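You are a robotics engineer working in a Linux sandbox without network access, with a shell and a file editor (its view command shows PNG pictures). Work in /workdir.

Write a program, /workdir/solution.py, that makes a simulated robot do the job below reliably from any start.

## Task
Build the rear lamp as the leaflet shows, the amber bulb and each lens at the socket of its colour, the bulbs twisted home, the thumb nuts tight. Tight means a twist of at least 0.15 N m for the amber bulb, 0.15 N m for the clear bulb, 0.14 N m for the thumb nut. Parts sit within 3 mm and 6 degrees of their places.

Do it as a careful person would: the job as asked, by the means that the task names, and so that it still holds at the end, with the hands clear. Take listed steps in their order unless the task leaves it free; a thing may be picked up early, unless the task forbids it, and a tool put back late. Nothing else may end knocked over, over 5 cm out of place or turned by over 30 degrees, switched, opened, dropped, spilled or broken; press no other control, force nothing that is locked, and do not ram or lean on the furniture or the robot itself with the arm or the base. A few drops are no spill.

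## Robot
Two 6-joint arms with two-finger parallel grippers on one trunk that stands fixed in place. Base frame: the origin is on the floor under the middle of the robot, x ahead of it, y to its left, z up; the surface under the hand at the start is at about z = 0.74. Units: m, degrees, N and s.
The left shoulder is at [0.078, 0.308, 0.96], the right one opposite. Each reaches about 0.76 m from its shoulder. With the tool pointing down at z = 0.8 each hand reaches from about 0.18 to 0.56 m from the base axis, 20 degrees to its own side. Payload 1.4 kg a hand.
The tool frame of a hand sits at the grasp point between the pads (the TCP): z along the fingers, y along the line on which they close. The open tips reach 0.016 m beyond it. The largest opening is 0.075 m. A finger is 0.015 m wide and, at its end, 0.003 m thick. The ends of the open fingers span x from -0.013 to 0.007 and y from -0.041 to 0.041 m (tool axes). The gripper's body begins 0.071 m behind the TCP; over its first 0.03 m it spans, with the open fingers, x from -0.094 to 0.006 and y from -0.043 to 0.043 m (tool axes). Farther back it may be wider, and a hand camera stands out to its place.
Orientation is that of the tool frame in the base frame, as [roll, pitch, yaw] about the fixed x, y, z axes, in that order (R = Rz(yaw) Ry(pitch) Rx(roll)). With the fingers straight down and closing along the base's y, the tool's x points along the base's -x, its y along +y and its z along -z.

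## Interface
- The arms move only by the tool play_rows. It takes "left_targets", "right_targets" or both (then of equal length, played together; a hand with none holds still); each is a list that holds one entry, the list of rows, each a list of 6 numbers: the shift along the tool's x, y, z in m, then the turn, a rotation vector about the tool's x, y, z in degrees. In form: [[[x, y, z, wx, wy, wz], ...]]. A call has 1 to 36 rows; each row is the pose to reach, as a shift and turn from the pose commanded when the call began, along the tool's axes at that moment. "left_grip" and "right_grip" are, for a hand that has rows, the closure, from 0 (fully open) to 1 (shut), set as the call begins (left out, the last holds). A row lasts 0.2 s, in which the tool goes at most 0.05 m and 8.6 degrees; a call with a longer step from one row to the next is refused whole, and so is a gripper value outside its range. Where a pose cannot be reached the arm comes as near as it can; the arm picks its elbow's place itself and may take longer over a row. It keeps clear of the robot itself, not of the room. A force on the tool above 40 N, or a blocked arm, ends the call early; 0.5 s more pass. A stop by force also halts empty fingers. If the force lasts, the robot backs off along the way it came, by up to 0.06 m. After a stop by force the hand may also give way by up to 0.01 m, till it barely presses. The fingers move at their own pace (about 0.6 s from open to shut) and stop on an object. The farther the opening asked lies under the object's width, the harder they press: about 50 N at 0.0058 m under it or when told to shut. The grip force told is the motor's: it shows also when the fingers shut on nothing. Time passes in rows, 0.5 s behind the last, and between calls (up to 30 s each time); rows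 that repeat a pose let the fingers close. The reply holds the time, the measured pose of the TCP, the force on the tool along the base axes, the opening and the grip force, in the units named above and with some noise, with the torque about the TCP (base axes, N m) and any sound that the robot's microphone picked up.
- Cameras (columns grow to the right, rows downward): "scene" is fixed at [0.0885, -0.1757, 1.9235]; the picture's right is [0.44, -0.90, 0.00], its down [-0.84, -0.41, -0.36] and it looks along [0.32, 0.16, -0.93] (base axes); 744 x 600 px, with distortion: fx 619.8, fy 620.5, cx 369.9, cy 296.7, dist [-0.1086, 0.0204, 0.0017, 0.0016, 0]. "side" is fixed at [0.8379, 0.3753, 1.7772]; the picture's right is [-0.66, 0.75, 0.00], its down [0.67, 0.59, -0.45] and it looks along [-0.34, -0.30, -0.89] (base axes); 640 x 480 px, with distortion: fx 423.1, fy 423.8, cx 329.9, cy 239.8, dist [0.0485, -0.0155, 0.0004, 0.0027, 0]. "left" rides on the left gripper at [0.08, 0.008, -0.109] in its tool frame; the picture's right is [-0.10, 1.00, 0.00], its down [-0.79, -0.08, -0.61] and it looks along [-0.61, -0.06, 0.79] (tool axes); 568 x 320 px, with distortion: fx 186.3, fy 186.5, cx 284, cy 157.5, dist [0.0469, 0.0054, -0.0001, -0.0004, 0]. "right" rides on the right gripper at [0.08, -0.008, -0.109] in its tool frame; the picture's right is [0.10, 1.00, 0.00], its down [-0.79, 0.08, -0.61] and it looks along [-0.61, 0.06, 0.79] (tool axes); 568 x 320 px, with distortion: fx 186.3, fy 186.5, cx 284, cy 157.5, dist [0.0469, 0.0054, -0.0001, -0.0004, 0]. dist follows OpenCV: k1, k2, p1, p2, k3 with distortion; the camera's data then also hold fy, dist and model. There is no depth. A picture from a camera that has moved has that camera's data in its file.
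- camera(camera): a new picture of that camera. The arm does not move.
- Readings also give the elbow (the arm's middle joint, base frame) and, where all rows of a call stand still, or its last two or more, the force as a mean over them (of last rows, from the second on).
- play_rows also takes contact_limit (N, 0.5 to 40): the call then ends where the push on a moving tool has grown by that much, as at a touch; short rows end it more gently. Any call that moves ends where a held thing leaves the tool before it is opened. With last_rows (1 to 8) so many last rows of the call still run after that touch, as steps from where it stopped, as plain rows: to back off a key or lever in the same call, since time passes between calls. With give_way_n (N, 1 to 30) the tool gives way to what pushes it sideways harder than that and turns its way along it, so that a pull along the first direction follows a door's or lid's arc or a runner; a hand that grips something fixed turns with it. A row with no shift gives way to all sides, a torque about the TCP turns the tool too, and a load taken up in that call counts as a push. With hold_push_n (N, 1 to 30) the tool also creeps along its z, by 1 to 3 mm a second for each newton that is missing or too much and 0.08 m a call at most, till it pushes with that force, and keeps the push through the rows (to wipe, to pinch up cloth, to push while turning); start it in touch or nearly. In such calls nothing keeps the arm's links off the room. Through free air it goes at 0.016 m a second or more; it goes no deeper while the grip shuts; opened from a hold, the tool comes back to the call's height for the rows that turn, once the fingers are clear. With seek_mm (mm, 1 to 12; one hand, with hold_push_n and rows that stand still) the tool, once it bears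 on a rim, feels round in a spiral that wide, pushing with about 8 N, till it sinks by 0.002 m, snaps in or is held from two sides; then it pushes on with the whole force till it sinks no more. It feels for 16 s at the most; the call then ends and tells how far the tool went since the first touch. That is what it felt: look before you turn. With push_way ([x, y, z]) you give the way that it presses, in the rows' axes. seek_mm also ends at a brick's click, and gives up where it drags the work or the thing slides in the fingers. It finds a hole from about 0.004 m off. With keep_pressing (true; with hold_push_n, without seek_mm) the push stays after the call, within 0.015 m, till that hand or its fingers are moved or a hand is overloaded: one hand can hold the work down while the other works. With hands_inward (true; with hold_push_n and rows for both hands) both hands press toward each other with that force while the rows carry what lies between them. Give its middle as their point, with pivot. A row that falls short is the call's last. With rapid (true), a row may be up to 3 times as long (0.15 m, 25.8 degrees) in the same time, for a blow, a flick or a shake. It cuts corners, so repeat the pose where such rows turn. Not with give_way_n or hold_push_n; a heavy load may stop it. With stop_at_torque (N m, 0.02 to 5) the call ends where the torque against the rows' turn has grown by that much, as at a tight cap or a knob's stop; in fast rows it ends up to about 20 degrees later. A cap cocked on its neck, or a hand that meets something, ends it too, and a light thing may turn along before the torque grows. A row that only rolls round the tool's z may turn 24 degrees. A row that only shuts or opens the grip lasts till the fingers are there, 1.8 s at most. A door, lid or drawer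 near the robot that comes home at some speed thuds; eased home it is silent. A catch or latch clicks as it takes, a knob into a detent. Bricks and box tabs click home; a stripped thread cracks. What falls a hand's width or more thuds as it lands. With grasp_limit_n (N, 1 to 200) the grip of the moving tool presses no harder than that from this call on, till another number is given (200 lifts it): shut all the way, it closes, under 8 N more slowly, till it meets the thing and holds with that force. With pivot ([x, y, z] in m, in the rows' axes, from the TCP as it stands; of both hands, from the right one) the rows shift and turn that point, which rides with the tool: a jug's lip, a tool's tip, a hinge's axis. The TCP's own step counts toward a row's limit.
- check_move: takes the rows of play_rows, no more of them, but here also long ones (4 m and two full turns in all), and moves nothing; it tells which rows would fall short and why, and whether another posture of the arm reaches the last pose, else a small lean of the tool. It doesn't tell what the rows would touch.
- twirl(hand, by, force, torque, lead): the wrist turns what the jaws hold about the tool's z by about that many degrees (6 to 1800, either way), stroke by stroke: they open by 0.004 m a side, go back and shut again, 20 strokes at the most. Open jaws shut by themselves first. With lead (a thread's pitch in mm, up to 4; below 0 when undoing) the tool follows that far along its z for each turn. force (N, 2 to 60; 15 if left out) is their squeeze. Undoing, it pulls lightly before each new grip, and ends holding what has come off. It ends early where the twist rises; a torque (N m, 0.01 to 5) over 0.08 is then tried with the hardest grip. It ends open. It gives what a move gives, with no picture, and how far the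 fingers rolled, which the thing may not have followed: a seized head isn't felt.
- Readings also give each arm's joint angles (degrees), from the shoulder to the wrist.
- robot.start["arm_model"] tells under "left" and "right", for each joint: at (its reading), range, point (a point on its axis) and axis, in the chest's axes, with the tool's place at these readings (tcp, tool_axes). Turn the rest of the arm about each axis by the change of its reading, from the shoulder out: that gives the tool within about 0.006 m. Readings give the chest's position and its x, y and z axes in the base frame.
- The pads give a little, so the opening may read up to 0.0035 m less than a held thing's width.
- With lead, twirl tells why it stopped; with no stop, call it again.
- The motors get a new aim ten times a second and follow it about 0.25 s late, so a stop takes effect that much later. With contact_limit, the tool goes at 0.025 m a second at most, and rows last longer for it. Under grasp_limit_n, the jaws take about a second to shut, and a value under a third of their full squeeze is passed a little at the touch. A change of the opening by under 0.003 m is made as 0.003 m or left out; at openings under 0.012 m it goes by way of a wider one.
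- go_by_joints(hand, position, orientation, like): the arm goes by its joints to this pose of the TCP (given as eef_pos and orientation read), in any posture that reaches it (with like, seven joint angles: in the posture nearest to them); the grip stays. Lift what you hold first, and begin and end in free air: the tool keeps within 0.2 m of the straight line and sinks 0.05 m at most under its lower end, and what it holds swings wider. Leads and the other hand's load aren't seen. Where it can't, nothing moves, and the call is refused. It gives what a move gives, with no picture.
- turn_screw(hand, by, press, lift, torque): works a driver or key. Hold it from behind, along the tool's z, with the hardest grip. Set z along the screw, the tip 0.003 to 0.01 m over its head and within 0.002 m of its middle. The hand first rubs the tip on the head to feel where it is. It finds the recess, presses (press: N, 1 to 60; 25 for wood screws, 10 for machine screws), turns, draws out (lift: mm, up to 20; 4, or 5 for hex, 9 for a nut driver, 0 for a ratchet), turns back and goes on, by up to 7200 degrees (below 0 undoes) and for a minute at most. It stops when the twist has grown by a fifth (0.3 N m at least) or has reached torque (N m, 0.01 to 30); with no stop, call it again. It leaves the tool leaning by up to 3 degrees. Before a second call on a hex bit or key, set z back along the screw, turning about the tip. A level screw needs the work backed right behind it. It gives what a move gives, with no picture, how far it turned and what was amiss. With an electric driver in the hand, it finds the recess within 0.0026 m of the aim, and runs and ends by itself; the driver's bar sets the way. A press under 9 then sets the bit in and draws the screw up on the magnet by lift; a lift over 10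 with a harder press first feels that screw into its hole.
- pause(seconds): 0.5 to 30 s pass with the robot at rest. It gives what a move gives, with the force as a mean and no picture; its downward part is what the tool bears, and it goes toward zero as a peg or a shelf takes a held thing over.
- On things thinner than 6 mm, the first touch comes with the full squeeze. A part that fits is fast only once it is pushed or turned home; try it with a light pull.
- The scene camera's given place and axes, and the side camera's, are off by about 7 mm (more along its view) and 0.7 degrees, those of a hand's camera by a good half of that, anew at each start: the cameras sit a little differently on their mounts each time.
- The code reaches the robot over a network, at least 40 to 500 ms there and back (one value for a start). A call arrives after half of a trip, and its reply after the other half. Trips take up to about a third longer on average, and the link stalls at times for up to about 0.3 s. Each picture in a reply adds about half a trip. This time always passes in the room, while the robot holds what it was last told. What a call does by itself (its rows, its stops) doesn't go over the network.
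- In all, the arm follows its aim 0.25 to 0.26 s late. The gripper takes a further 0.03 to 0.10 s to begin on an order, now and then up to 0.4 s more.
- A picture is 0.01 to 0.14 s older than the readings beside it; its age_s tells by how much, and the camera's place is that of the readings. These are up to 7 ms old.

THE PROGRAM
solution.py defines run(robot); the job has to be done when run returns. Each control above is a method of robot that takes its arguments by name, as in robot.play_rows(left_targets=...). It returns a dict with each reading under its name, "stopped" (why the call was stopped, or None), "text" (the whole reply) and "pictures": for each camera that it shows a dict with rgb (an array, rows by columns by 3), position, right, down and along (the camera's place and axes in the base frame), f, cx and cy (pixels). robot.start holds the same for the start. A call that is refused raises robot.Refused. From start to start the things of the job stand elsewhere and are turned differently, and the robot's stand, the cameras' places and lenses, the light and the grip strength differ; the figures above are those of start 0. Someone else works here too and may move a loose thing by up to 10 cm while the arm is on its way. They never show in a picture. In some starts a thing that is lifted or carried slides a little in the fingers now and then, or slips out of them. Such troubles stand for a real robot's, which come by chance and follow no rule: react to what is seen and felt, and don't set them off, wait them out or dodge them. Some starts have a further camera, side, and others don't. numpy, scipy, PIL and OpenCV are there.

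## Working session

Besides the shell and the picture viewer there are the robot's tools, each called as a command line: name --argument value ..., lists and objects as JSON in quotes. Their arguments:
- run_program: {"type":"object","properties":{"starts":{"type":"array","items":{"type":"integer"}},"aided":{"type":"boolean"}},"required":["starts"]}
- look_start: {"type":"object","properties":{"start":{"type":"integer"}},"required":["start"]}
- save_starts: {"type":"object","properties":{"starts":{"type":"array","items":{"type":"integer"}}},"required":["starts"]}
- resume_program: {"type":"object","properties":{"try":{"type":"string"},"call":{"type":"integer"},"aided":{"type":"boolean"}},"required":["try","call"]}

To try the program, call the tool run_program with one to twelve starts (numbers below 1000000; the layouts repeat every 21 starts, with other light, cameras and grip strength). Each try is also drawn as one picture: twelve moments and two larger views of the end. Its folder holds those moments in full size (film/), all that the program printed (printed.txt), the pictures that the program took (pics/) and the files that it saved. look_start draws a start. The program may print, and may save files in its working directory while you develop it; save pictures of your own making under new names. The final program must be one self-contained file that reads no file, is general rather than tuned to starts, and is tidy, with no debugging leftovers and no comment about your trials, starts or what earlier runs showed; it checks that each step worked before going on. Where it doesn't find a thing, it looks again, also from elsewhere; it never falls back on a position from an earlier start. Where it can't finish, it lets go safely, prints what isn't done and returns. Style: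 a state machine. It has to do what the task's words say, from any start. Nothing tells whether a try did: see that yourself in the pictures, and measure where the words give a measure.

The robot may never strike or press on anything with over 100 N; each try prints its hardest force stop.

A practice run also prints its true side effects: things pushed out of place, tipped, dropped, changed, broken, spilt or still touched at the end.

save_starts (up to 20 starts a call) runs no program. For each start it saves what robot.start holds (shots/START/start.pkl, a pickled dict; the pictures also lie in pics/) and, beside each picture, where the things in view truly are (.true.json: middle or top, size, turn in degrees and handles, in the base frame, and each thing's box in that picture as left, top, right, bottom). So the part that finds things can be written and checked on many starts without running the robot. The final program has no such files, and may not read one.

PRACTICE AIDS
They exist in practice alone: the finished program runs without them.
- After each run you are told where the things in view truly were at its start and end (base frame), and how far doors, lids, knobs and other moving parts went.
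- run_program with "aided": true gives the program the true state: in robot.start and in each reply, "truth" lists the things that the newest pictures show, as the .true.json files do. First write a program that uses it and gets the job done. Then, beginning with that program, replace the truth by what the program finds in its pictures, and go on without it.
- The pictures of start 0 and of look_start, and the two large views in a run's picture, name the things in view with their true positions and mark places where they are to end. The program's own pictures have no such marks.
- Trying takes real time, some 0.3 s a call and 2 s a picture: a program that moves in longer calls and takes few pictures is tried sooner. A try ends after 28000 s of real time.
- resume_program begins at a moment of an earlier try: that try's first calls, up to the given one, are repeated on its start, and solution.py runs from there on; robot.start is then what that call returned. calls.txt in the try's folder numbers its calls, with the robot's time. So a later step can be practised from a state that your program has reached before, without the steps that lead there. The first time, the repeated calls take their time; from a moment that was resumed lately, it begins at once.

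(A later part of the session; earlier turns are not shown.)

```bash
cd /workdir && cat src/p2_shapes.py | sed -n 1,214p; cat exp/dev.py
```

```text
# ---------------------------------------------------------------- shapes

# How the inside of an edge differs from its outside in a picture, and in which of a view's channels that may show.
DARK, BRIGHT, BLUE, WARM, SHINY, ANY, GREY = range(7)
CHANNELS = {DARK: [0], BRIGHT: [1], BLUE: [2], WARM: [3], SHINY: [1, 2], ANY: [4, 5, 6], GREY: [7]}


def edge_set(points, steps, outward, tone):
    """Rows of: point, step along the edge, direction out of the material, tone."""
    return np.c_[points, steps, outward, np.full(len(points), tone)]


def circle(r, z, tone, x=0.0, inward=False):
    n = int(np.clip(2 * np.pi * r / (2 * MM), 16, 64))
    a = np.arange(n) * 2 * np.pi / n
    out = np.c_[np.cos(a), np.sin(a), 0 * a]
    return edge_set(out * r + (x, 0, z), np.cross(UP, out) * 2 * np.pi * r / n, -out if inward else out, tone)


class Lathe:
    """A solid of revolution about z; its profile, and that of its bore, is rows of radius and height in mm.
    Its outline shows from the height seen_from up. A clear one does not hide the other pieces of its thing."""

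    def __init__(self, profile, tone=None, rings=(), bore=None, seen_from=0, clear=False):
        self.r, self.z = np.array(profile, float).T * MM
        self.seen_from, self.clear = seen_from * MM, clear
        self.tone, self.bore = tone, bore and np.array(bore).T[::-1] * MM
        self.rings = [circle(r * MM, z * MM, t, inward=inward) for r, z, t, inward in rings]
        self.centre = np.array([0, 0, (self.z[0] + self.z[-1]) / 2])
        self.radius = np.hypot(self.r.max(), np.ptp(self.z) / 2)
        self.cloud = np.vstack([circle(r, z, 0)[::2, :3] for r, z in zip(self.r, self.z)])

    def distance(self, P):
        z, r = P[..., 2], np.hypot(P[..., 0], P[..., 1])
        side = r - np.interp(z, self.z, self.r)
        if self.bore is not None:
            side = np.maximum(side, np.interp(z, *self.bore) - r)
        return np.maximum(side, np.maximum(self.z[0] - z, z - self.z[-1]))

    def edges(self, eye):
        E = np.vstack(self.rings + (self.silhouette(eye) if self.tone is not None else []) + [np.zeros((0, 10))])
        if self.bore is not None and eye[2] > 0:
            # What lies down in the bore shows only through its mouth.
            top, mouth = self.bore[:, -1]
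            depth = top - E[:, 2:3]
            through = E[:, :2] + (eye[:2] - E[:, :2]) * depth / np.maximum(eye[2] - E[:, 2:3], MM)
            E = E[(depth[:, 0] < 2 * MM) | (norm(through, axis=1) < mouth)]
        return E[E[:, 2] >= self.seen_from]

    def silhouette(self, eye):
        faces = np.vstack([(0, -1), unit(np.c_[np.diff(self.z), -np.diff(self.r)]), (0, 1)])
        found = []
        for i, (r, z) in enumerate(zip(self.r, self.z)):
            below, above = faces[i], faces[i + 1]
            if below[0] * above[1] - below[1] * above[0] > 0:
                E = circle(r, z, self.tone)
                sight = np.c_[E[:, 6:8] @ eye[:2] - r, np.full(len(E), eye[2] - z)]
                mean = unit(below + above)
                E[:, 6:9] = E[:, 6:9] * mean[0] + UP * mean[1]
                found.append(E[(sight @ below) * (sight @ above) < 0])
            if i + 1 < len(self.r) and above[0] > 0.05:
                c = (r - above[1] * (eye[2] - z) / above[0]) / (norm(eye[:2]) + 1e-9)
                for a in heading(eye) + np.arccos(c) * np.array([1, -1]) if abs(c) < 1 else ():
                    out = np.array([np.cos(a), np.sin(a), 0])
                    span = out * (self.r[i + 1] - r) + UP * (self.z[i + 1] - z)
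                    n = int(np.ceil(norm(span) / (2 * MM)))
                    points = out * r + UP * z + np.outer((np.arange(n) + 0.5) / n, span)
                    normal = out * above[0] + UP * above[1]
                    found.append(edge_set(points, np.tile(span / n, (n, 1)), np.tile(normal, (n, 1)), self.tone))
        return found


class Slab:
    """A plate with round corners and round holes along its length (mm). Its outline is seen at its
    top edge, unless it is covered, or where the wall faces the eye at its foot; a mirroring wall shows only the
    height seen_at."""

    def __init__(self, length, width, corner, height, tone=None, holes=(), fillet=0, seen_at=None, covered=False):
        self.half, self.covered = np.array([length, width]) / 2 * MM, covered
        self.corner, self.height, self.fillet, self.clear = corner * MM, height * MM, fillet * MM, False
        self.levels = (0, self.height) if seen_at is None else (seen_at * MM, seen_at * MM)
        self.holes = [(x * MM, r * MM) for x, r, _ in holes]
        self.centre = np.array([0, 0, self.height / 2])
        self.radius = norm(np.r_[self.half, self.height / 2])
        rim = self.outline(0 if tone is None else tone)
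        self.cloud = np.vstack([rim[::3, :3], rim[::3, :3] + UP * self.height])
        self.rim = np.vstack([rim[:0 if tone is None else None]]
                             + [circle(r * MM, 0, t, x * MM, True) for x, r, t in holes if t is not None])

    def outline(self, tone):
        arc = circle(self.corner, 0, tone)
        arc = arc[np.abs(arc[:, 6:8]).min(1) > 0.01]
        arc[:, :2] += np.sign(arc[:, 6:8]) * (self.half - self.corner)
        found = [arc]
        for axis, sign in itertools.product((0, 1), (1, -1)):
            span = 2 * (self.half[axis] - self.corner)
            n = int(np.ceil(span / (4 * MM)))
            along, out = np.eye(3)[axis], sign * np.eye(3)[1 - axis]
            points = np.outer((np.arange(n) + 0.5) / n - 0.5, along * span) + out * self.half[1 - axis]
            found.append(edge_set(points, np.tile(along * span / n, (n, 1)), np.tile(out, (n, 1)), tone))
        return np.vstack(found)

    def distance(self, P):
        d = np.abs(P[..., :2]) - (self.half - self.corner)
        side = norm(np.maximum(d, 0), axis=-1) + np.minimum(d.max(-1), 0) - self.corner
        for x, r in self.holes:
            side = np.maximum(side, r - np.hypot(P[..., 0] - x, P[..., 1]))
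        side, end = side + self.fillet, np.maximum(-P[..., 2], P[..., 2] - self.height) + self.fillet
        return np.where((side > 0) & (end > 0), np.hypot(side, end), np.maximum(side, end)) - self.fillet

    def edges(self, eye):
        E = self.rim.copy()
        out, up = unit(np.c_[((eye - E[:, :3]) * E[:, 6:9]).sum(1), np.full(len(E), eye[2])]).T
        E[:, 2] = np.where(out > 0, *self.levels) + self.fillet * (np.sign(out) - out)
        E[:, :3] += E[:, 6:9] * self.fillet * (up - 1)[:, None]
        return E[out > 0.15] if self.covered else E


PITCH, STUD_X = 74, 138
SOCKETS, STUDS = np.array([-PITCH, 0, PITCH]) * MM, np.array([-STUD_X, STUD_X]) * MM
GLOBE = 37 * MM


def openings(r, tone, stud_r=None, stud_tone=None):
    return ([(x, r, tone) for x in (-PITCH, 0, PITCH)]
            + [(x, stud_r, stud_tone) for x in (-STUD_X, STUD_X) if stud_r])


def lens_shape(tone):
    return Lathe([(33, 0), (33, 3), (29, 3.1), (27, 27), (24, 28), (23, 32), (17, 35), (6, 38)], tone)


def bulb_shape(tone):
    return Lathe([(7.5, 0), (7.5, 18), (7.7, 21), (9.6, 27), (12.2, 32.5), (13, 37), (12.3, 41.2), (10.2, 45),
                  (7, 48), (3, 49.7)], tone, seen_from=19, clear=True)


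HOUSING = Slab(306, 80, 25, 30, DARK, openings(22, None), fillet=3)
SOCKET = Lathe([(11, 0), (11, 26.5)], bore=[(7.7, 0), (7.7, 26.5)],
               rings=[(11.1, 26.5, BRIGHT, False), (7.5, 26.5, BRIGHT, True)])
STUD = Lathe([(3, 33), (3, 47.5), (2, 49)], BRIGHT)
GLAND = Slab(16, 14, 2, 20)
BOWL = [(15, 0), (22, 22.9), (27, 23), (27, 32)]
BORE = [(11.5, 0), (15, 1), (22, 23), (23.5, 32)]
RIM = [(24.4, 31.3, ANY, True), (26.9, 31.3, SHINY, False)]
REFLECTOR = Lathe(BOWL, bore=BORE, rings=RIM + [(11.2, 1, DARK, True), (13.4, 2, DARK, False)])
REFLECTOR_WALL = Lathe(BOWL, ANY, clear=True)
SEAL = Slab(306, 80, 25, 2, BLUE, openings(27.2, BLUE, 7, BLUE))
BEZEL = Slab(306, 80, 25, 6, ANY, openings(30.2, ANY, 4), seen_at=4.5)
LENS = {"amber": lens_shape(WARM), "red": lens_shape(WARM), "clear": lens_shape(ANY)}
BULB = {"amber": bulb_shape(WARM), "clear": bulb_shape(ANY)}
# A chrome cap mirrors the bench at its sides, and shows mostly by a grey stripe along its middle.
BULB_CAP = {"amber": [Lathe([(7.5, 0), (7.5, 17.5)], ANY, rings=[(7, 18, BRIGHT, False)])],
            "clear": [Lathe([(7.5, 0), (7.5, 17.5)], ANY, rings=[(7, 18, ANY, False)], clear=True)]
                     + [Lathe([(5, 2), (5, 17)], GREY)] * 2}
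NUT = Lathe([(7.8, 0), (7.8, 2.95), (9.7, 3), (9.7, 13), (8.5, 14)], DARK)
# What shows reliably of these shapes in the lamp, and once the seal is on.
FITTED = {REFLECTOR: Lathe(BOWL, bore=BORE, rings=[(24.4, 31.3, BRIGHT, True), (27, 31.3, SHINY, False)])}
SEALED = {HOUSING: Slab(306, 80, 25, 30, DARK, fillet=3, covered=True),
          REFLECTOR: Lathe(BOWL, rings=[(27, 31.3, BLUE, True)]),
          SEAL: Slab(306, 80, 25, 2, BLUE),
          BEZEL: Slab(306, 80, 25, 6, ANY, seen_at=4.5)}
BULB_BLOCK = Slab(170, 40, 4, 16, WARM, [(x, 8.5, DARK) for x in (-55, 0, 55)])
REFLECTOR_BLOCK = Slab(236, 50, 6, 8, WARM)
PEG = Lathe([(11, 8), (11, 14)])
REST_SPINE, REST_BAR = Slab(244, 30, 1, 8), Slab(9, 88, 1, 17)
LEAFLET_FOOT, LEAFLET_SHEET = Slab(4, 440, 1, 2), Slab(315, 440, 1, 2)

# A finger, level by level from its tip: z, the x of its sloping back, and its thickness (mm).
FINGER = np.array([(16, -7, 2.2), (8, -13, 3.8), (0, -19, 6), (-10, -28, 8.5), (-20, -38, 11), (-30, -47, 14.5),
                   (-40, -57, 18.5), (-50, -72, 24), (-58, -94, 28), (-71, -94, 28)]) * MM
FINGER_FRONT = 6.5 * MM
TIP = np.array([(FINGER_FRONT, 0, FINGER[0, 0]), (FINGER[0, 1], 0, FINGER[0, 0])])


def finger_corners(width, sign):
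    return np.array([[(x, sign * (width / 2 + t), z) for x in (FINGER_FRONT, back) for t in (0, thick)]
                     for z, back, thick in FINGER])


@functools.cache
def gripper_cloud(millimetres):
    """Points on fingers, body and camera in the tool frame, at an opening."""
    camera = pose(rot_y(-np.arctan2(0.61, 0.79)), (0.08, 0, -0.109))
    points = [box((-94, 6), (-45, 45), (-101, -71), 15), box((-74, -14), (-30, 30), (-170, -110), 20),
              apply(camera, box((-10, 10), (-26, 26), (-21, 0), 11)), box((0, 60), (-10, 10), (-135, -120), 20)]
    for z in np.r_[16:-12:-4, -12:-72:-10] * MM:
        back, thick = (np.interp(-z, -FINGER[:, 0], FINGER[:, k]) for k in (1, 2))
        xs = np.linspace(back, FINGER_FRONT, 4 if z > -0.02 else 7)
        points.append([(x, sign * (millimetres * MM / 2 + t), z) for x in xs for t in (0, thick) for sign in (1, -1)])
    return np.vstack(points)


class Fingers:
    """The outline that the open fingers show to their own camera, in the tool frame: up the outer edge, over the
    tip and down the inner edge, as x, distance from the pad's face and z (mm)."""
    CORNERS = np.array([(6.5, 15.1, -30), (6.5, 7.5, -12), (6.5, 5.1, 1.1), (6.5, 2.8, 14), (5.2, 3.2, 16.5),
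                        (6.9, 0, 14.1), (-3.3, 0, 14.7), (-13, 0.5, 8), (-28, 1.1, -10), (-47, 2.6, -30)]) * MM
    clear = True

    def __init__(self):
        found = []
        for sign in (1, -1):
            for i, (a, b) in enumerate(itertools.pairwise((self.CORNERS + (0, OPENING / 2, 0)) * (1, sign, 1))):
                n = int(np.ceil(norm(b - a) / (2 * MM)))
                out = (1, 0, 1) if i == 4 else (0, sign if i < 4 else -sign, 0)
                points = a + np.outer((np.arange(n) + 0.5) / n, b - a)
                found.append(edge_set(points, np.tile((b - a) / n, (n, 1)), np.tile(out, (n, 1)), DARK))
        self.outline = np.vstack(found)

    def edges(self, eye):
        return self.outline


import pickle,sys,types,time,os,traceback
np.set_printoptions(precision=1,suppress=True,linewidth=250)
LOG=open('log.txt','w')
def say(*a): print(*a,file=LOG,flush=True)
sys.modules['sol']=types.ModuleType('sol')
for _k,_v in list(globals().items()):
    if isinstance(_v,type) and _v.__module__ in(__name__,'builtins','__main__') and _k[0]!='_':
        try: _v.__module__='sol'; setattr(sys.modules['sol'],_k,_v)
        except TypeError: pass
class Counting:
    def __init__(s,robot,n=0): s.r,s.n,s.start,s.Refused,s.truth,s.t,s.last=robot,n,robot.start,robot.Refused,[],0,None
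    def __getattr__(s,k):
        if k.startswith('_'): raise AttributeError(k)
        f=getattr(s.r,k)
        def g(**kw):
            s.n+=1; r=f(**kw); s.t=r.get('time_s',s.t); s.last=r
            if k=='camera': s.truth=r.get('truth') or []
            elif JOB[0] and JOB[0].hands.arm:
                h=JOB[0].hands.arm.hand; fr=sys._getframe(1); names=[]
                while fr and len(names)<9: names.append(fr.f_code.co_name); fr=fr.f_back
                PEND.append((s.n,h,[x for x in names if x not in('g','play','follow')][:2]))
            for l in r['text'].split('\n'):
                if 'sound' in l or 'heard' in l or 'out of reach' in l: say('  !!',s.n,l[:160])
            return r
        return g
RB=[None]; JOB=[None]; PEND=[]; TR=open('trace.txt','w')
TN={'housing':'lamp housing','seal':'blue seal','bezel':'chrome bezel','reflector':'reflector bowl'}
def true_of(t):
    c=[u for u in RB[0].truth if u['name']==TN.get(t.name,t.name)]
    return min(c,key=lambda u:norm(u['centre']-t.middle())) if c else None
def terr(t):
    u=true_of(t)
    if not u: return ''
    c=np.array(u['centre'])
    if t.name=='housing': y=rad(u['yaw']); c=c+.007*np.array([np.sin(y),-np.cos(y),0]); c[2]=t.middle()[2]
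    return f"e{np.round((t.middle()-c)*1e3).astype(int).tolist()}".replace(' ','')+(f"t{u['tilt']:.0f}/{deg(tilt_of(t.T)):.0f}" if u['tilt'] or tilt_of(t.T)>.03 else '')
def overlay(view,sets,k=2):
    im=cv2.resize((255*(view.rgb[...,::-1]/255.)**0.75).astype(np.uint8),None,fx=k,fy=k,interpolation=cv2.INTER_CUBIC)
    for pts,col in sets:
        for u in pts: cv2.circle(im,tuple(np.round((u+0.5)*k-0.5).astype(int)),0,col,-1)
    return im
SEEN=[]
def flush():
    if not SEEN: return
    view=SEEN[0][0]; best={}
    for v,t,s,st,at,took in SEEN: best.setdefault(t,[]).append((s,st,at,took))
    o=[]; marks=[]
    for t,l in best.items():
        k=next((e for e in l if e[3]),None); e=k or max(l,key=lambda e:e[0].fit)
        o.append(f"{t.name.replace('reflector','refl').replace('thumb ','')}{'' if k else '?'} {l[0][0].fit:.2f}"+(f">{e[0].fit:.2f}" if e is not l[0] else f"~{max(x[0].fit for x in l[1:]):.2f}" if len(l)>1 else '')+f"/{e[0].length:.0f}{terr(t)}"); marks.append((e[2],(0,255,0) if k else (0,0,255)))
    say(f'  L{view.n}',' | '.join(o)); cv2.imwrite(f'L_{view.n}.jpg',overlay(view,marks),[1,92]); SEEN.clear()
def wrap_(cls,name,after=None,before=None):
    f=getattr(cls,name)
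    def g(self,*a,**k):
        if before: before(self,*a,**k)
        r=f(self,*a,**k)
        if after: after(r,self,*a,**k)
        return r
    setattr(cls,name,g)
def _pic(v,W,eye):
    v.n=RB[0].n
wrap_(World,'picture',_pic,lambda *a:flush())
wrap_(World,'sight',lambda s,W,a,v,t,st=None:SEEN.append([v,t,s,st,Contour(v,t.features(),s.T,[p for u in W.things(t) for p in u.placed()]).at,False]))
def _took(r,W,eye,v,t,s):
    for e in SEEN:
        if e[2] is s: e[5]=True
wrap_(World,'take_in',_took)
wrap_(Arm,'play',None,lambda *a,**k:flush())
def _rd(r,a,reply):
    if PEND and JOB[0]:
        n,h,names=PEND.pop(); PEND.clear(); H=JOB[0].world.housing
        print(n,h[0],*names,'tcp',(a.T[:3,3]-(0,0,BENCH))*1e3,'inH',apply(inv(H.T),(a.held.T if a.held else a.T)[:3,3])*1e3,'lag',deg(a.aim-a.q) if 0 else '','w',round(a.width*1e3,1),a.squeeze,a.force,round(a.moment[2],2),file=TR,flush=True)
wrap_(Arm,'read',_rd)
wrap_(World,'survey',lambda r,W,eye:say('  survey',getattr(eye,'name',None) or eye.hand,np.array(W.edges)*1e3,' | '.join(f"{t.name} {'LOST' if t.status==0 else terr(t)}" for t in W.items if t.status<2)))
def _chk(s,W,a,v,t,st=None):
    if sys._getframe(2).f_code.co_name=='check': say(f"  {'astray' if st else 'seated'} {s.fit:.2f} d{t.distance_to(s.T)*1e3:.1f} {(inv(t.T)@s.T)[:3,3]*1e3} t{deg(tilt_of(inv(t.T)@s.T)):.0f}")
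_s=World.sight
def _sight(W,a,v,t,st=None):
    s=_s(W,a,v,t,st)
    if sys._getframe(1).f_code.co_name=='check': say(f"  {'astray' if st else 'seated'} {s.fit:.2f} d{t.distance_to(s.T)*1e3:.1f} {(inv(t.T)@s.T)[:3,3]*1e3} t{deg(tilt_of(inv(t.T)@s.T)):.0f}")
    return s
World.sight=_sight
wrap_(Hands,'press',lambda r,H,p,pt,off:say('  pressed',off*1e3,r,'h %.1f'%((apply(H._low,TIP)[:,2].min()-apply(p.T,pt)[2])*1e3)))
wrap_(Hands,'rise',None,lambda H,*a:setattr(H,'_low',H.arm.T))
wrap_(Arm,'shut',lambda r,a,f:say(f'  shut {a.width*1e3:.1f} {a.squeeze} z{a.T[2,3]*1e3-740:.0f}'))
def _pick(H,p,w):
    T=p.T@w.spin@w.grip.tool; say(f'  pick {p.name} {p.middle()*1e3} {w.arm.hand} cost {w.cost:.1f} lean {deg(np.arccos(-T[2,2])):.0f} pitch {deg(np.arccos(-w.grip.tool[2,2])):.0f} -> {w.goal[:3,3]*1e3}')
wrap_(Hands,'pick_up',None,_pick)
def _uw(r,W,p,o):
    a=p.parent; s=unit((p.T[:3,3]-a.camera(a.errors)[:3,3])); carry=lever(p.T[:3,3]-o.T[:3,3]); cov=W.belief.expected(p.blocks()+[(w,-carry@b) for w,b in o.blocks()])
    say('  unsure',np.sqrt(np.diag(r.T@cov[:2,:2]@r))*1e3,'z %.1f'%(np.sqrt(cov[2,2])*1e3),'major',round(deg(heading(r[:,0]))),'sight',round(deg(heading(s))),round(s[2],2),'tool y',round(deg(heading(a.T[:3,1]))))
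wrap_(World,'unsure_ways',_uw)
wrap_(Hands,'pull',None,lambda H,s,p:say('  pull',s,p*1e3))
wrap_(Hands,'stir',None,lambda H,T,r:say('  stir',gap(T,H.arm.T)[:3]*1e3,H.arm.force))
def _rel(H,T,cov,parent=None):
    p=H.arm.held; say('  release',p.name,'off',(inv(T)@p.T)[:3,3]*1e3,'tilt',round(deg(tilt_of(inv(T)@p.T)),1),'F',H.arm.force)
wrap_(Hands,'let_go',None,_rel)
wrap_(Arm,'settle',lambda r,a,T,*t:say('  settled',gap(T,a.T)[:3]*1e3,RB[0].n-a._n),lambda a,T,*t:setattr(a,'_n',RB[0].n))
TQ=[]
def _fol(r,a,path,free=True):
    if sys._getframe(2).f_code.co_name=='swing':
        if not free or len(path)<3: TQ.append(round(a.moment[2]*100))
def _opn(a,w):
    if TQ: say('  torque',*TQ,'w',round(a.width*1e3,1),'turned',round(JOB[0].item.turned)); TQ.clear()
wrap_(Arm,'follow',_fol); wrap_(Arm,'open',None,_opn)
wrap_(Hands,'turn_home',None,lambda H,p,a,pit,f,l:say('  turn',p.name,a.hand,pit,round(deg(f)),round(deg(l))))
_print=print
def print(*a,**k):
    if 'file' in k: return _print(*a,**k)
    flush(); say('  **',*a); a[0].startswith(('The lamp','Not done')) and _print(*a)
def save(J,state):
    r=RB[0]; eyes=J.world.arms+J.world.cameras
    for e in eyes: e.robot=None
    pickle.dump((J,state.name,r.n),open(f'ck_{r.n}.pkl','wb'))
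    for e in eyes: e.robot=r
def upgrade(J):
    w=J.world; b=Belief(); w.__dict__.setdefault('mishaps',[]); J.__dict__.setdefault('fits_left',0)
    for t in w.items:
        if not isinstance(t,Block):
            f=type(t)(b,t.colour) if hasattr(t,'colour') else type(t)(b); t.shape,t.extras=f.shape,f.extras
            if 'details' in f.__dict__: t.details=f.details
    for t in w.blocks+list(w.rests.values()):
        for sh,_ in t.pieces(): sh.clear=False; sh.seen_from=0; sh.covered=False
def load(robot,path):
    J,state,n=pickle.load(open(path,'rb')); RB[0]=Counting(robot,n)
    for e in J.world.arms+J.world.cameras: e.robot=RB[0]
    for a in J.world.arms: a.aim_known=a.aim_known
    upgrade(J); JOB[0]=J; return J,State[state]
def drive(J,state,until=lambda J,s:False):
    t0=time.time()
    try:
        while state is not State.END and not until(J,state):
            if state is not State.CHOOSE: save(J,state); say(f'{state.name} {J.item.name if J.item else ""} @{RB[0].n} t{RB[0].t:.0f}')
            state=J.step(state); flush()
    except Exception:
        say(traceback.format_exc()); _print(traceback.format_exc()[-600:])
    say('END',state.name,'calls',RB[0].n,'t',RB[0].t,'real',round(time.time()-t0),'cpu',round(time.process_time()),'setbacks',J.setbacks); _print('setbacks',J.setbacks)
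def run(robot):
    RB[0]=Counting(robot); JOB[0]=J=Job(RB[0]); drive(J,State.START,UNTIL)
UNTIL=lambda J,s:RB[0].n>2600 or J.setbacks>14
```

```bash
cd /workdir && cat src/p4_arm.py; sed -n 1,60p src/p6b_drag.py
```

```text
# ---------------------------------------------------------------- an arm

# The errors of an arm: zeros and gains of its joints, their sag, its foot, its camera's mount, and a rest that drifts.
ZERO, GAIN, SAG, FOOT, MOUNT, DRIFT = (slice(*ends) for ends in itertools.pairwise((0, 6, 12, 15, 21, 27, 33)))
DRIFT_VARIANCE = np.diag(spread(0.6, 0.6, 0.1, 0.1))
MID_POSTURE = rad([0, 35, 95, 50, 0, 0])
BACKLASH = rad([0.12, 0.08, 0.04, 0.03, 0.06, 0.08])
PARTING_SPEED = rad(6)
ROWS, ROW_TIME = 36, 0.2


class Trouble(Exception):
    """Something is not as expected; the robot has to step back and look again."""


def overhang(q):
    """How far the hand stands out from the shoulder, the elbow and the wrist."""
    links = np.sin(np.cumsum(q[..., 1:4], -1) - (0, ELBOW_BEND, 0)) * (UPPER_ARM, FOREARM, 0.2)
    return np.cumsum(links[..., ::-1], -1)[..., ::-1]


def eased(length, step):
    """Fractions of a way that start and end gently and advance by step at most."""
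    n = 1
    while True:
        pace = np.minimum(np.minimum(np.arange(1, n + 1), np.arange(n, 0, -1)) / 3, 1)
        if pace.sum() * step >= length:
            return np.cumsum(pace) / pace.sum()
        n += 1


class Arm:
    """Joint readings q, the true tool pose T that they stand for, and moves that allow for the joints' friction."""

    def __init__(self, robot, hand, belief):
        self.robot, self.hand, self.belief = robot, hand, belief
        self.errors, self.play_taken = np.zeros(DRIFT.stop), np.zeros(6)
        self.q, self.held, self.held_width = None, None, 0.0
        self.read(robot.start)
        self.aim, self.aim_known = self.q.copy(), False
        self.mount = inv(forward(hand, self.q)[0]) @ View(robot.start["pictures"][hand]).told
        self.drag_scale = np.ones((2, 6))
        self.seen_at = self.q.copy()
        belief.reset(self, self.prior())

    def prior(self):
        sigma = np.r_[rad([1, 1, 1, 4, 4, 4]), [0.006] * 6, rad([0.8] * 3), [7 * MM] * 3, rad([0.3, 0.3, 0.01]),
                      [3 * MM] * 3, rad([0.4] * 3), np.sqrt(DRIFT_VARIANCE)]
        # The wrong zeros turn the hand, but leave its tip near its place.
        mix, T = np.eye(len(sigma)), forward(self.hand, MID_POSTURE)[0]
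        for j, dq in enumerate(np.eye(6) * 1e-5):
            mix[FOOT, j][:3] = -gap(T, forward(self.hand, MID_POSTURE + dq)[0])[:3] / 1e-5
        return mix @ np.diag(sigma ** 2) @ mix.T

    # The model of the arm

    def slip(self, q, errors):
        """True joint angles less their readings."""
        d = errors[ZERO] + errors[GAIN] * (q - MID_POSTURE)
        d[..., 1:4] += errors[SAG] * (overhang(q) - overhang(MID_POSTURE))
        return d

    def foot(self, errors):
        home = pose(p=ARM_BASE[self.hand])
        return moved(home, errors[FOOT]) @ inv(home)

    def tool(self, errors):
        q = self.q - self.play_taken + self.slip(self.q, errors)
        return moved(self.foot(errors) @ forward(self.hand, q)[0], errors[DRIFT])

    def tool_at(self, q):
        true = forward(self.hand, q + self.slip(q, self.errors))[0]
        return moved(self.foot(self.errors) @ true, self.errors[DRIFT])

    def camera(self, errors):
        return self.tool(errors) @ moved(self.mount, errors[MOUNT])

    def reading_for(self, T):
        q = inverse(self.hand, inv(self.foot(self.errors)) @ moved(T, -self.errors[DRIFT]))
        return q - self.slip(q - self.slip(q, self.errors), self.errors)

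    def jacobian(self, model):
        T = model(self.errors)
        return np.array([gap(T, model(self.errors + d)) for d in np.eye(len(self.errors)) * 1e-6]).T / 1e-6

    def blocks(self):
        return [(self, self.jacobian(self.tool))]

    def nudge(self, d):
        self.errors = self.errors + d
        self.T = self.tool(self.errors)

    # Readings

    def read(self, reply):
        hand = self.hand
        turn = Rotation.from_euler("xyz", reply[f"{hand}_orientation"], degrees=True).as_matrix()
        j, flip = reply[f"{hand}_joint angles"], -SIDE[hand]
        told = rad([flip * j[0], j[1], j[3], j[4], flip * (j[5] - 90), flip * j[6]])
        self.set_joints(self.refined(told, pose(turn, reply[f"{hand}_eef_pos"]), rad(0.4)))
        self.width, self.squeeze = reply[f"{hand}_grip_width"], reply[f"{hand}_gripper_force"]
        self.force, self.moment = np.array(reply[f"{hand}_contact_force"]), np.array(reply[f"{hand}_moment"])

    def refined(self, q, T, most):
        """The joint angles for a pose as read, unless they are far from the rougher angles q."""
        fine = inverse(self.hand, T)
        return fine if np.abs(fine - q).max() < most else q

    def set_joints(self, q):
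        if self.q is not None:
            self.play_taken = np.clip(self.play_taken + q - self.q, -BACKLASH, BACKLASH)
        self.q = q
        self.T = self.tool(self.errors)

    def picture(self):
        for _ in range(3):
            view = View(self.robot.camera(camera=self.hand)["pictures"][self.hand])
            told = view.told @ inv(self.mount)
            if norm(gap(forward(self.hand, self.q)[0], told)[:3]) < 2.5 * MM:
                self.set_joints(self.refined(self.q, told, rad(1)))
                break
            self.read(self.robot.pause(seconds=1))
        keep = np.ones(len(self.errors))
        keep[DRIFT] = np.exp(-norm((self.q - self.seen_at) * (1, 1, 1, 0.5, 0.5, 0.3)) / rad(40))
        self.belief.fade(self, keep, np.r_[np.zeros(DRIFT.start), DRIFT_VARIANCE])
        self.nudge(self.errors * (keep - 1))
        self.seen_at = self.q.copy()
        view.T = self.camera(self.errors)
        return view

    def bulk(self):
        """Sets of points that each span one piece of the arm."""
        joints, around = forward(self.hand, self.q)[1], box((-55, 55), (-55, 55), (-55, 55))
        return ([np.vstack([a + around, b + around]) for a, b in itertools.pairwise(joints)]
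                + [apply(self.T, box((-125, 15), (-85, 85), (-190, 40))),
                   apply(self.T, box((0, 110), (-30, 30), (-140, -90)))])

    # Moves

    def drag(self, q, way):
        """How far the aim must lead joints that turn the given way."""
        load = np.abs(overhang(q))
        size = rad([0.3, 0.3 + 2.6 * load[0], 0.4 + 1.3 * load[1], 0.7, 0.65, 0.6])
        return way * size * np.where(way > 0, *self.drag_scale)

    def play(self, aims, grip=None, **options):
        """Plays rows of joint aims."""
        self.resync()
        aims = np.clip(aims, JOINT_LOW - rad(2), JOINT_HIGH + rad(2))
        poses = [forward(self.hand, self.aim)[0]]
        for q in aims:
            d = gap(poses[-1], forward(self.hand, q)[0])
            n = int(max(norm(d[:3]) / 0.048, norm(d[3:]) / rad(8.3))) + 1
            poses += [moved(poses[-1], d * k / n) for k in range(1, n + 1)]
        if grip is not None:
            options[f"{self.hand}_grip"] = float(np.clip(1 - grip / OPENING, 0, 1))
        for first in range(0, len(poses) - 1, ROWS):
            steps = [inv(poses[first]) @ T for T in poses[first + 1:first + 1 + ROWS]]
            rows = [[*map(float, D[:3, 3]), *map(float, deg(rotvec(D[:3, :3])))] for D in steps]
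            reply = self.robot.play_rows(**{f"{self.hand}_targets": [rows]}, **options)
            self.read(reply)
            if reply["stopped"] or "out of reach" in reply["text"]:
                self.aim_known = False
            if reply["stopped"]:
                raise Trouble(f"the {self.hand} arm stopped: {reply['stopped']}")
            if self.held and self.width < self.held_width / 2:
                raise Trouble(f"the {self.held.name} slipped out")
        self.aim = aims[-1]

    def resync(self):
        """Makes the aim known again, after a call that changed it by itself."""
        if not self.aim_known:
            T = forward(self.hand, self.q)[0]
            angles = Rotation.from_matrix(T[:3, :3]).as_euler("xyz", degrees=True)
            self.aim, self.aim_known = self.q.copy(), True
            self.read(self.robot.go_by_joints(hand=self.hand, position=T[:3, 3].tolist(), orientation=angles.tolist()))

    def paced(self, path):
        """Adds rows where the true joints part quickly from their readings, which they do only at a slow pace."""
        if np.isnan(path).any():
            raise Trouble(f"the {self.hand} arm cannot reach that far")
        path = np.vstack([self.q, path])
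        apart = np.nan_to_num(inverse(self.hand, np.array([self.tool_at(q) for q in path])) - path)
        counts = np.abs(np.diff(apart, axis=0)).max(1) // (PARTING_SPEED * ROW_TIME) + 1
        return [a + (b - a) * (k + 1) / n for a, b, n in zip(path, path[1:], counts) for k in range(int(n))]

    def follow(self, path, free=True):
        """Takes the joints through the given readings, leading each by its friction, which free moves measure."""
        self.resync()
        aims, at, way = [], self.q.copy(), np.zeros(6)
        for q in self.paced(path):
            turning = np.abs(q - at) > rad(0.08) + BACKLASH
            way = np.where(turning, np.sign(q - at), way)
            at = np.where(turning, q, at)
            aims.append(np.where(way == 0, self.aim, q + self.drag(q, way)))
        self.play(aims)
        if free and self.aim_known:
            size = (self.aim - self.q) / self.drag(self.q, np.where(way == 0, 1, way))
            for j in np.nonzero(way)[0]:
                self.drag_scale[int(way[j] < 0), j] *= 1 + 0.3 * np.clip(size[j] - 1, -0.5, 0.5)

    def travel(self, stops, speed):
        """Goes through joint space by way of the readings stops."""
        path = []
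        for start, goal in itertools.pairwise([self.q, *stops]):
            samples = [forward(self.hand, start + t * (goal - start))[0] for t in np.linspace(0, 1, 13)]
            steps = np.array([gap(A, B) for A, B in itertools.pairwise(samples)])
            length = 12 * np.maximum(norm(steps[:, :3], axis=1), 0.3 * norm(steps[:, 3:], axis=1)).max()
            path += [start + t * (goal - start) for t in eased(length, speed * ROW_TIME)]
        self.follow(path)

    def glide(self, T, speed=0.06, free=True):
        """Takes the tool along a straight line to the true pose T."""
        d = gap(self.T, T)
        length = max(norm(d[:3]), 0.2 * norm(d[3:]))
        self.follow([self.reading_for(moved(self.T, t * d)) for t in eased(length, speed * ROW_TIME)], free)

    def settle(self, T, across, up=np.inf):
        """Comes down to T again and again in the same way, each time allowing for what it missed by before."""
        allowance = np.zeros(3)
        for gain in (0, 0.5, 0.4, 0.3, 0.3):
            miss = gap(T, self.T)[:3]
            if norm(miss[:2]) < across and abs(miss[2]) < up:
                break
            allowance -= gain * np.clip(miss, -5 * MM, 5 * MM)
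            goal, above = (self.reading_for(shift(*allowance + UP * z) @ T) for z in (0, 8 * MM))
            if np.isnan([goal, above]).any():
                break
            way = np.where(goal > above, 1, -1)
            run_up = np.maximum(np.abs(goal - above), rad([0.5, 0, 0.5, 0.8, 0.8, 0.8])) * way
            lead = self.drag(goal, way)
            self.play([goal - run_up - lead] * 3 + [goal + lead - t * run_up for t in (1, 0.7, 0.4, 0.15, 0)])

    def sink(self, height):
        """Goes on straight down to a height, with the leads that the joints have."""
        way = [shift(z=t * (height - self.T[2, 3])) @ self.T for t in eased(abs(height - self.T[2, 3]), 5 * MM)]
        path = self.reading_for(np.array(way)) - self.reading_for(self.T) + self.q
        self.play(np.array(self.paced(path)) + self.aim - self.q)

    def open(self, width):
        self.held = None
        for _ in range(3):
            self.play([self.q], grip=width)
            if abs(self.width - width) < 4 * MM:
                break

    def shut(self, force):
        for _ in range(4):
            before = self.width
            self.play([self.q], grip=0, grasp_limit_n=force)
            if self.squeeze > 0.3 * force and abs(self.width - before) < 0.7 * MM:
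                break


class FixedCamera:
    """A camera in the room, whose true place is a little off its given one."""

    def __init__(self, robot, name, belief):
        self.robot, self.name, self.errors = robot, name, np.zeros(6)
        self.told = View(robot.start["pictures"][name]).told
        belief.reset(self, spread(7, 10, 0.7, 0.7))

    def camera(self, errors):
        return moved(self.told, errors)

    def jacobian(self, model):
        return np.eye(6)

    def nudge(self, d):
        self.errors = self.errors + d

    def picture(self):
        view = View(self.robot.camera(camera=self.name)["pictures"][self.name])
        view.T = self.camera(self.errors)
        return view


# ---------------------------------------------------------------- planning where the housing goes

def place_of(T):
    return np.array([T[0, 3], T[1, 3], heading(T[:3, 0])])


def trailed(places, stud, pull):
    """Where the housing gets to when a stud is pulled by a vector: its other stud follows like a trailer's axle."""
    way, length = np.arctan2(pull[..., 1], pull[..., 0]), norm(pull, axis=-1)
    flip = np.where(stud > 0, 0, np.pi)
    off = 2 * np.arctan(np.tan(wrap(places[..., 2] + flip - way) / 2) * np.exp(-length / np.ptp(STUDS)))
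    before, after = places[..., 2], way + off - flip
    return np.stack([places[..., 0] + pull[..., 0] + stud * (np.cos(before) - np.cos(after)),
                     places[..., 1] + pull[..., 1] + stud * (np.sin(before) - np.sin(after)), after], -1)


class Haul:
    """Plans pulls at the studs that bring the housing to where the hands can turn its bulbs and nuts."""
    AXES = np.array([(x, 0, 0) for x in np.r_[STUDS, SOCKETS]])
    DISCS = np.array([(x, y, 0) for x in np.linspace(-0.128, 0.128, 7) for y in (-0.015, 0.015)]
                     + [(0.108, 0.029, 0), (-0.108, -0.029, 0)])
    PULLS = np.array([(s * np.cos(a), s * np.sin(a)) for a in rad(np.arange(0, 360, 15))
                      for s in (0.025, 0.05, 0.08, 0.11, 0.15, 0.2, 0.26)])
    PULL_COST, CLEARING_COST = 1.2, 1.5

    def __init__(self, world):
        self.world, self.here, self.planner = world, place_of(world.housing.T), Planner(world)
        loose = [t for t in world.things(world.housing) if t.parent is None]
        self.small = [t for t in loose if t in world.small_parts]
        self.floor = Floor([t.cloud() for t in loose if t not in self.small])
        self.bases = np.array([apply(arm.foot(arm.errors), ARM_BASE[arm.hand])[:2] for arm in world.arms])
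        self.plates = [(plate, self.holds(plate)) for plate in (world.seal, world.bezel) if plate.parent is None]

    def holds(self, plate):
        """The grips in which a plate can be picked up: cost, arm and tool."""
        planner = Planner(self.world, plate, self.world.housing, *self.small)
        found = [(grip.cost + planner.cheapest(arm, plate.T @ plate.spins @ grip.tool, plate.opening)[0], arm, grip.tool)
                 for arm in self.world.arms for grip in plate.grips]
        return [hold for hold in found if hold[0] < np.inf]

    def reach(self, P):
        return norm(P[..., None, :2] - self.bases, axis=-1)

    def awkwardness(self, places):
        """How hard the work on the housing is at each of the places."""
        axes = at_places(self.AXES, places)
        cost = np.interp(self.reach(axes).min(-1), (0.18, 0.25, 0.45, 0.48, 0.51, 0.54, 0.9), (5, 0, 0, 0.4, 2, 6, 20))
        cost = cost.sum(-1) + 0.6 * ramp(axes[:, :2, 0] - self.world.edges[0], 0.07, 0.015).sum(-1)
        for plate, holds in self.plates:
            if holds:
                goals = np.array([on_bench(*place, plate.aim) for place in places])[:, None] @ END_FOR_END
                ways = np.min([hold + self.planner.strain(arm, goals @ tool).min(1) for hold, arm, tool in holds], 0)
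                cost += np.minimum(ways - min(hold[0] for hold in holds), 10)
        return cost

    def nearness(self, places):
        """How far the housing keeps from fixed things and from the front edge, and from each small part."""
        fixed = self.floor.room(at_places(self.DISCS, places)).min(-1) - 0.025
        edge = at_places(self.AXES[:2], places)[..., 0].min(-1) - self.world.edges[0] - 0.012
        d = np.array([t.middle()[:2] for t in self.small]).reshape(-1, 2) - places[..., None, :2]
```

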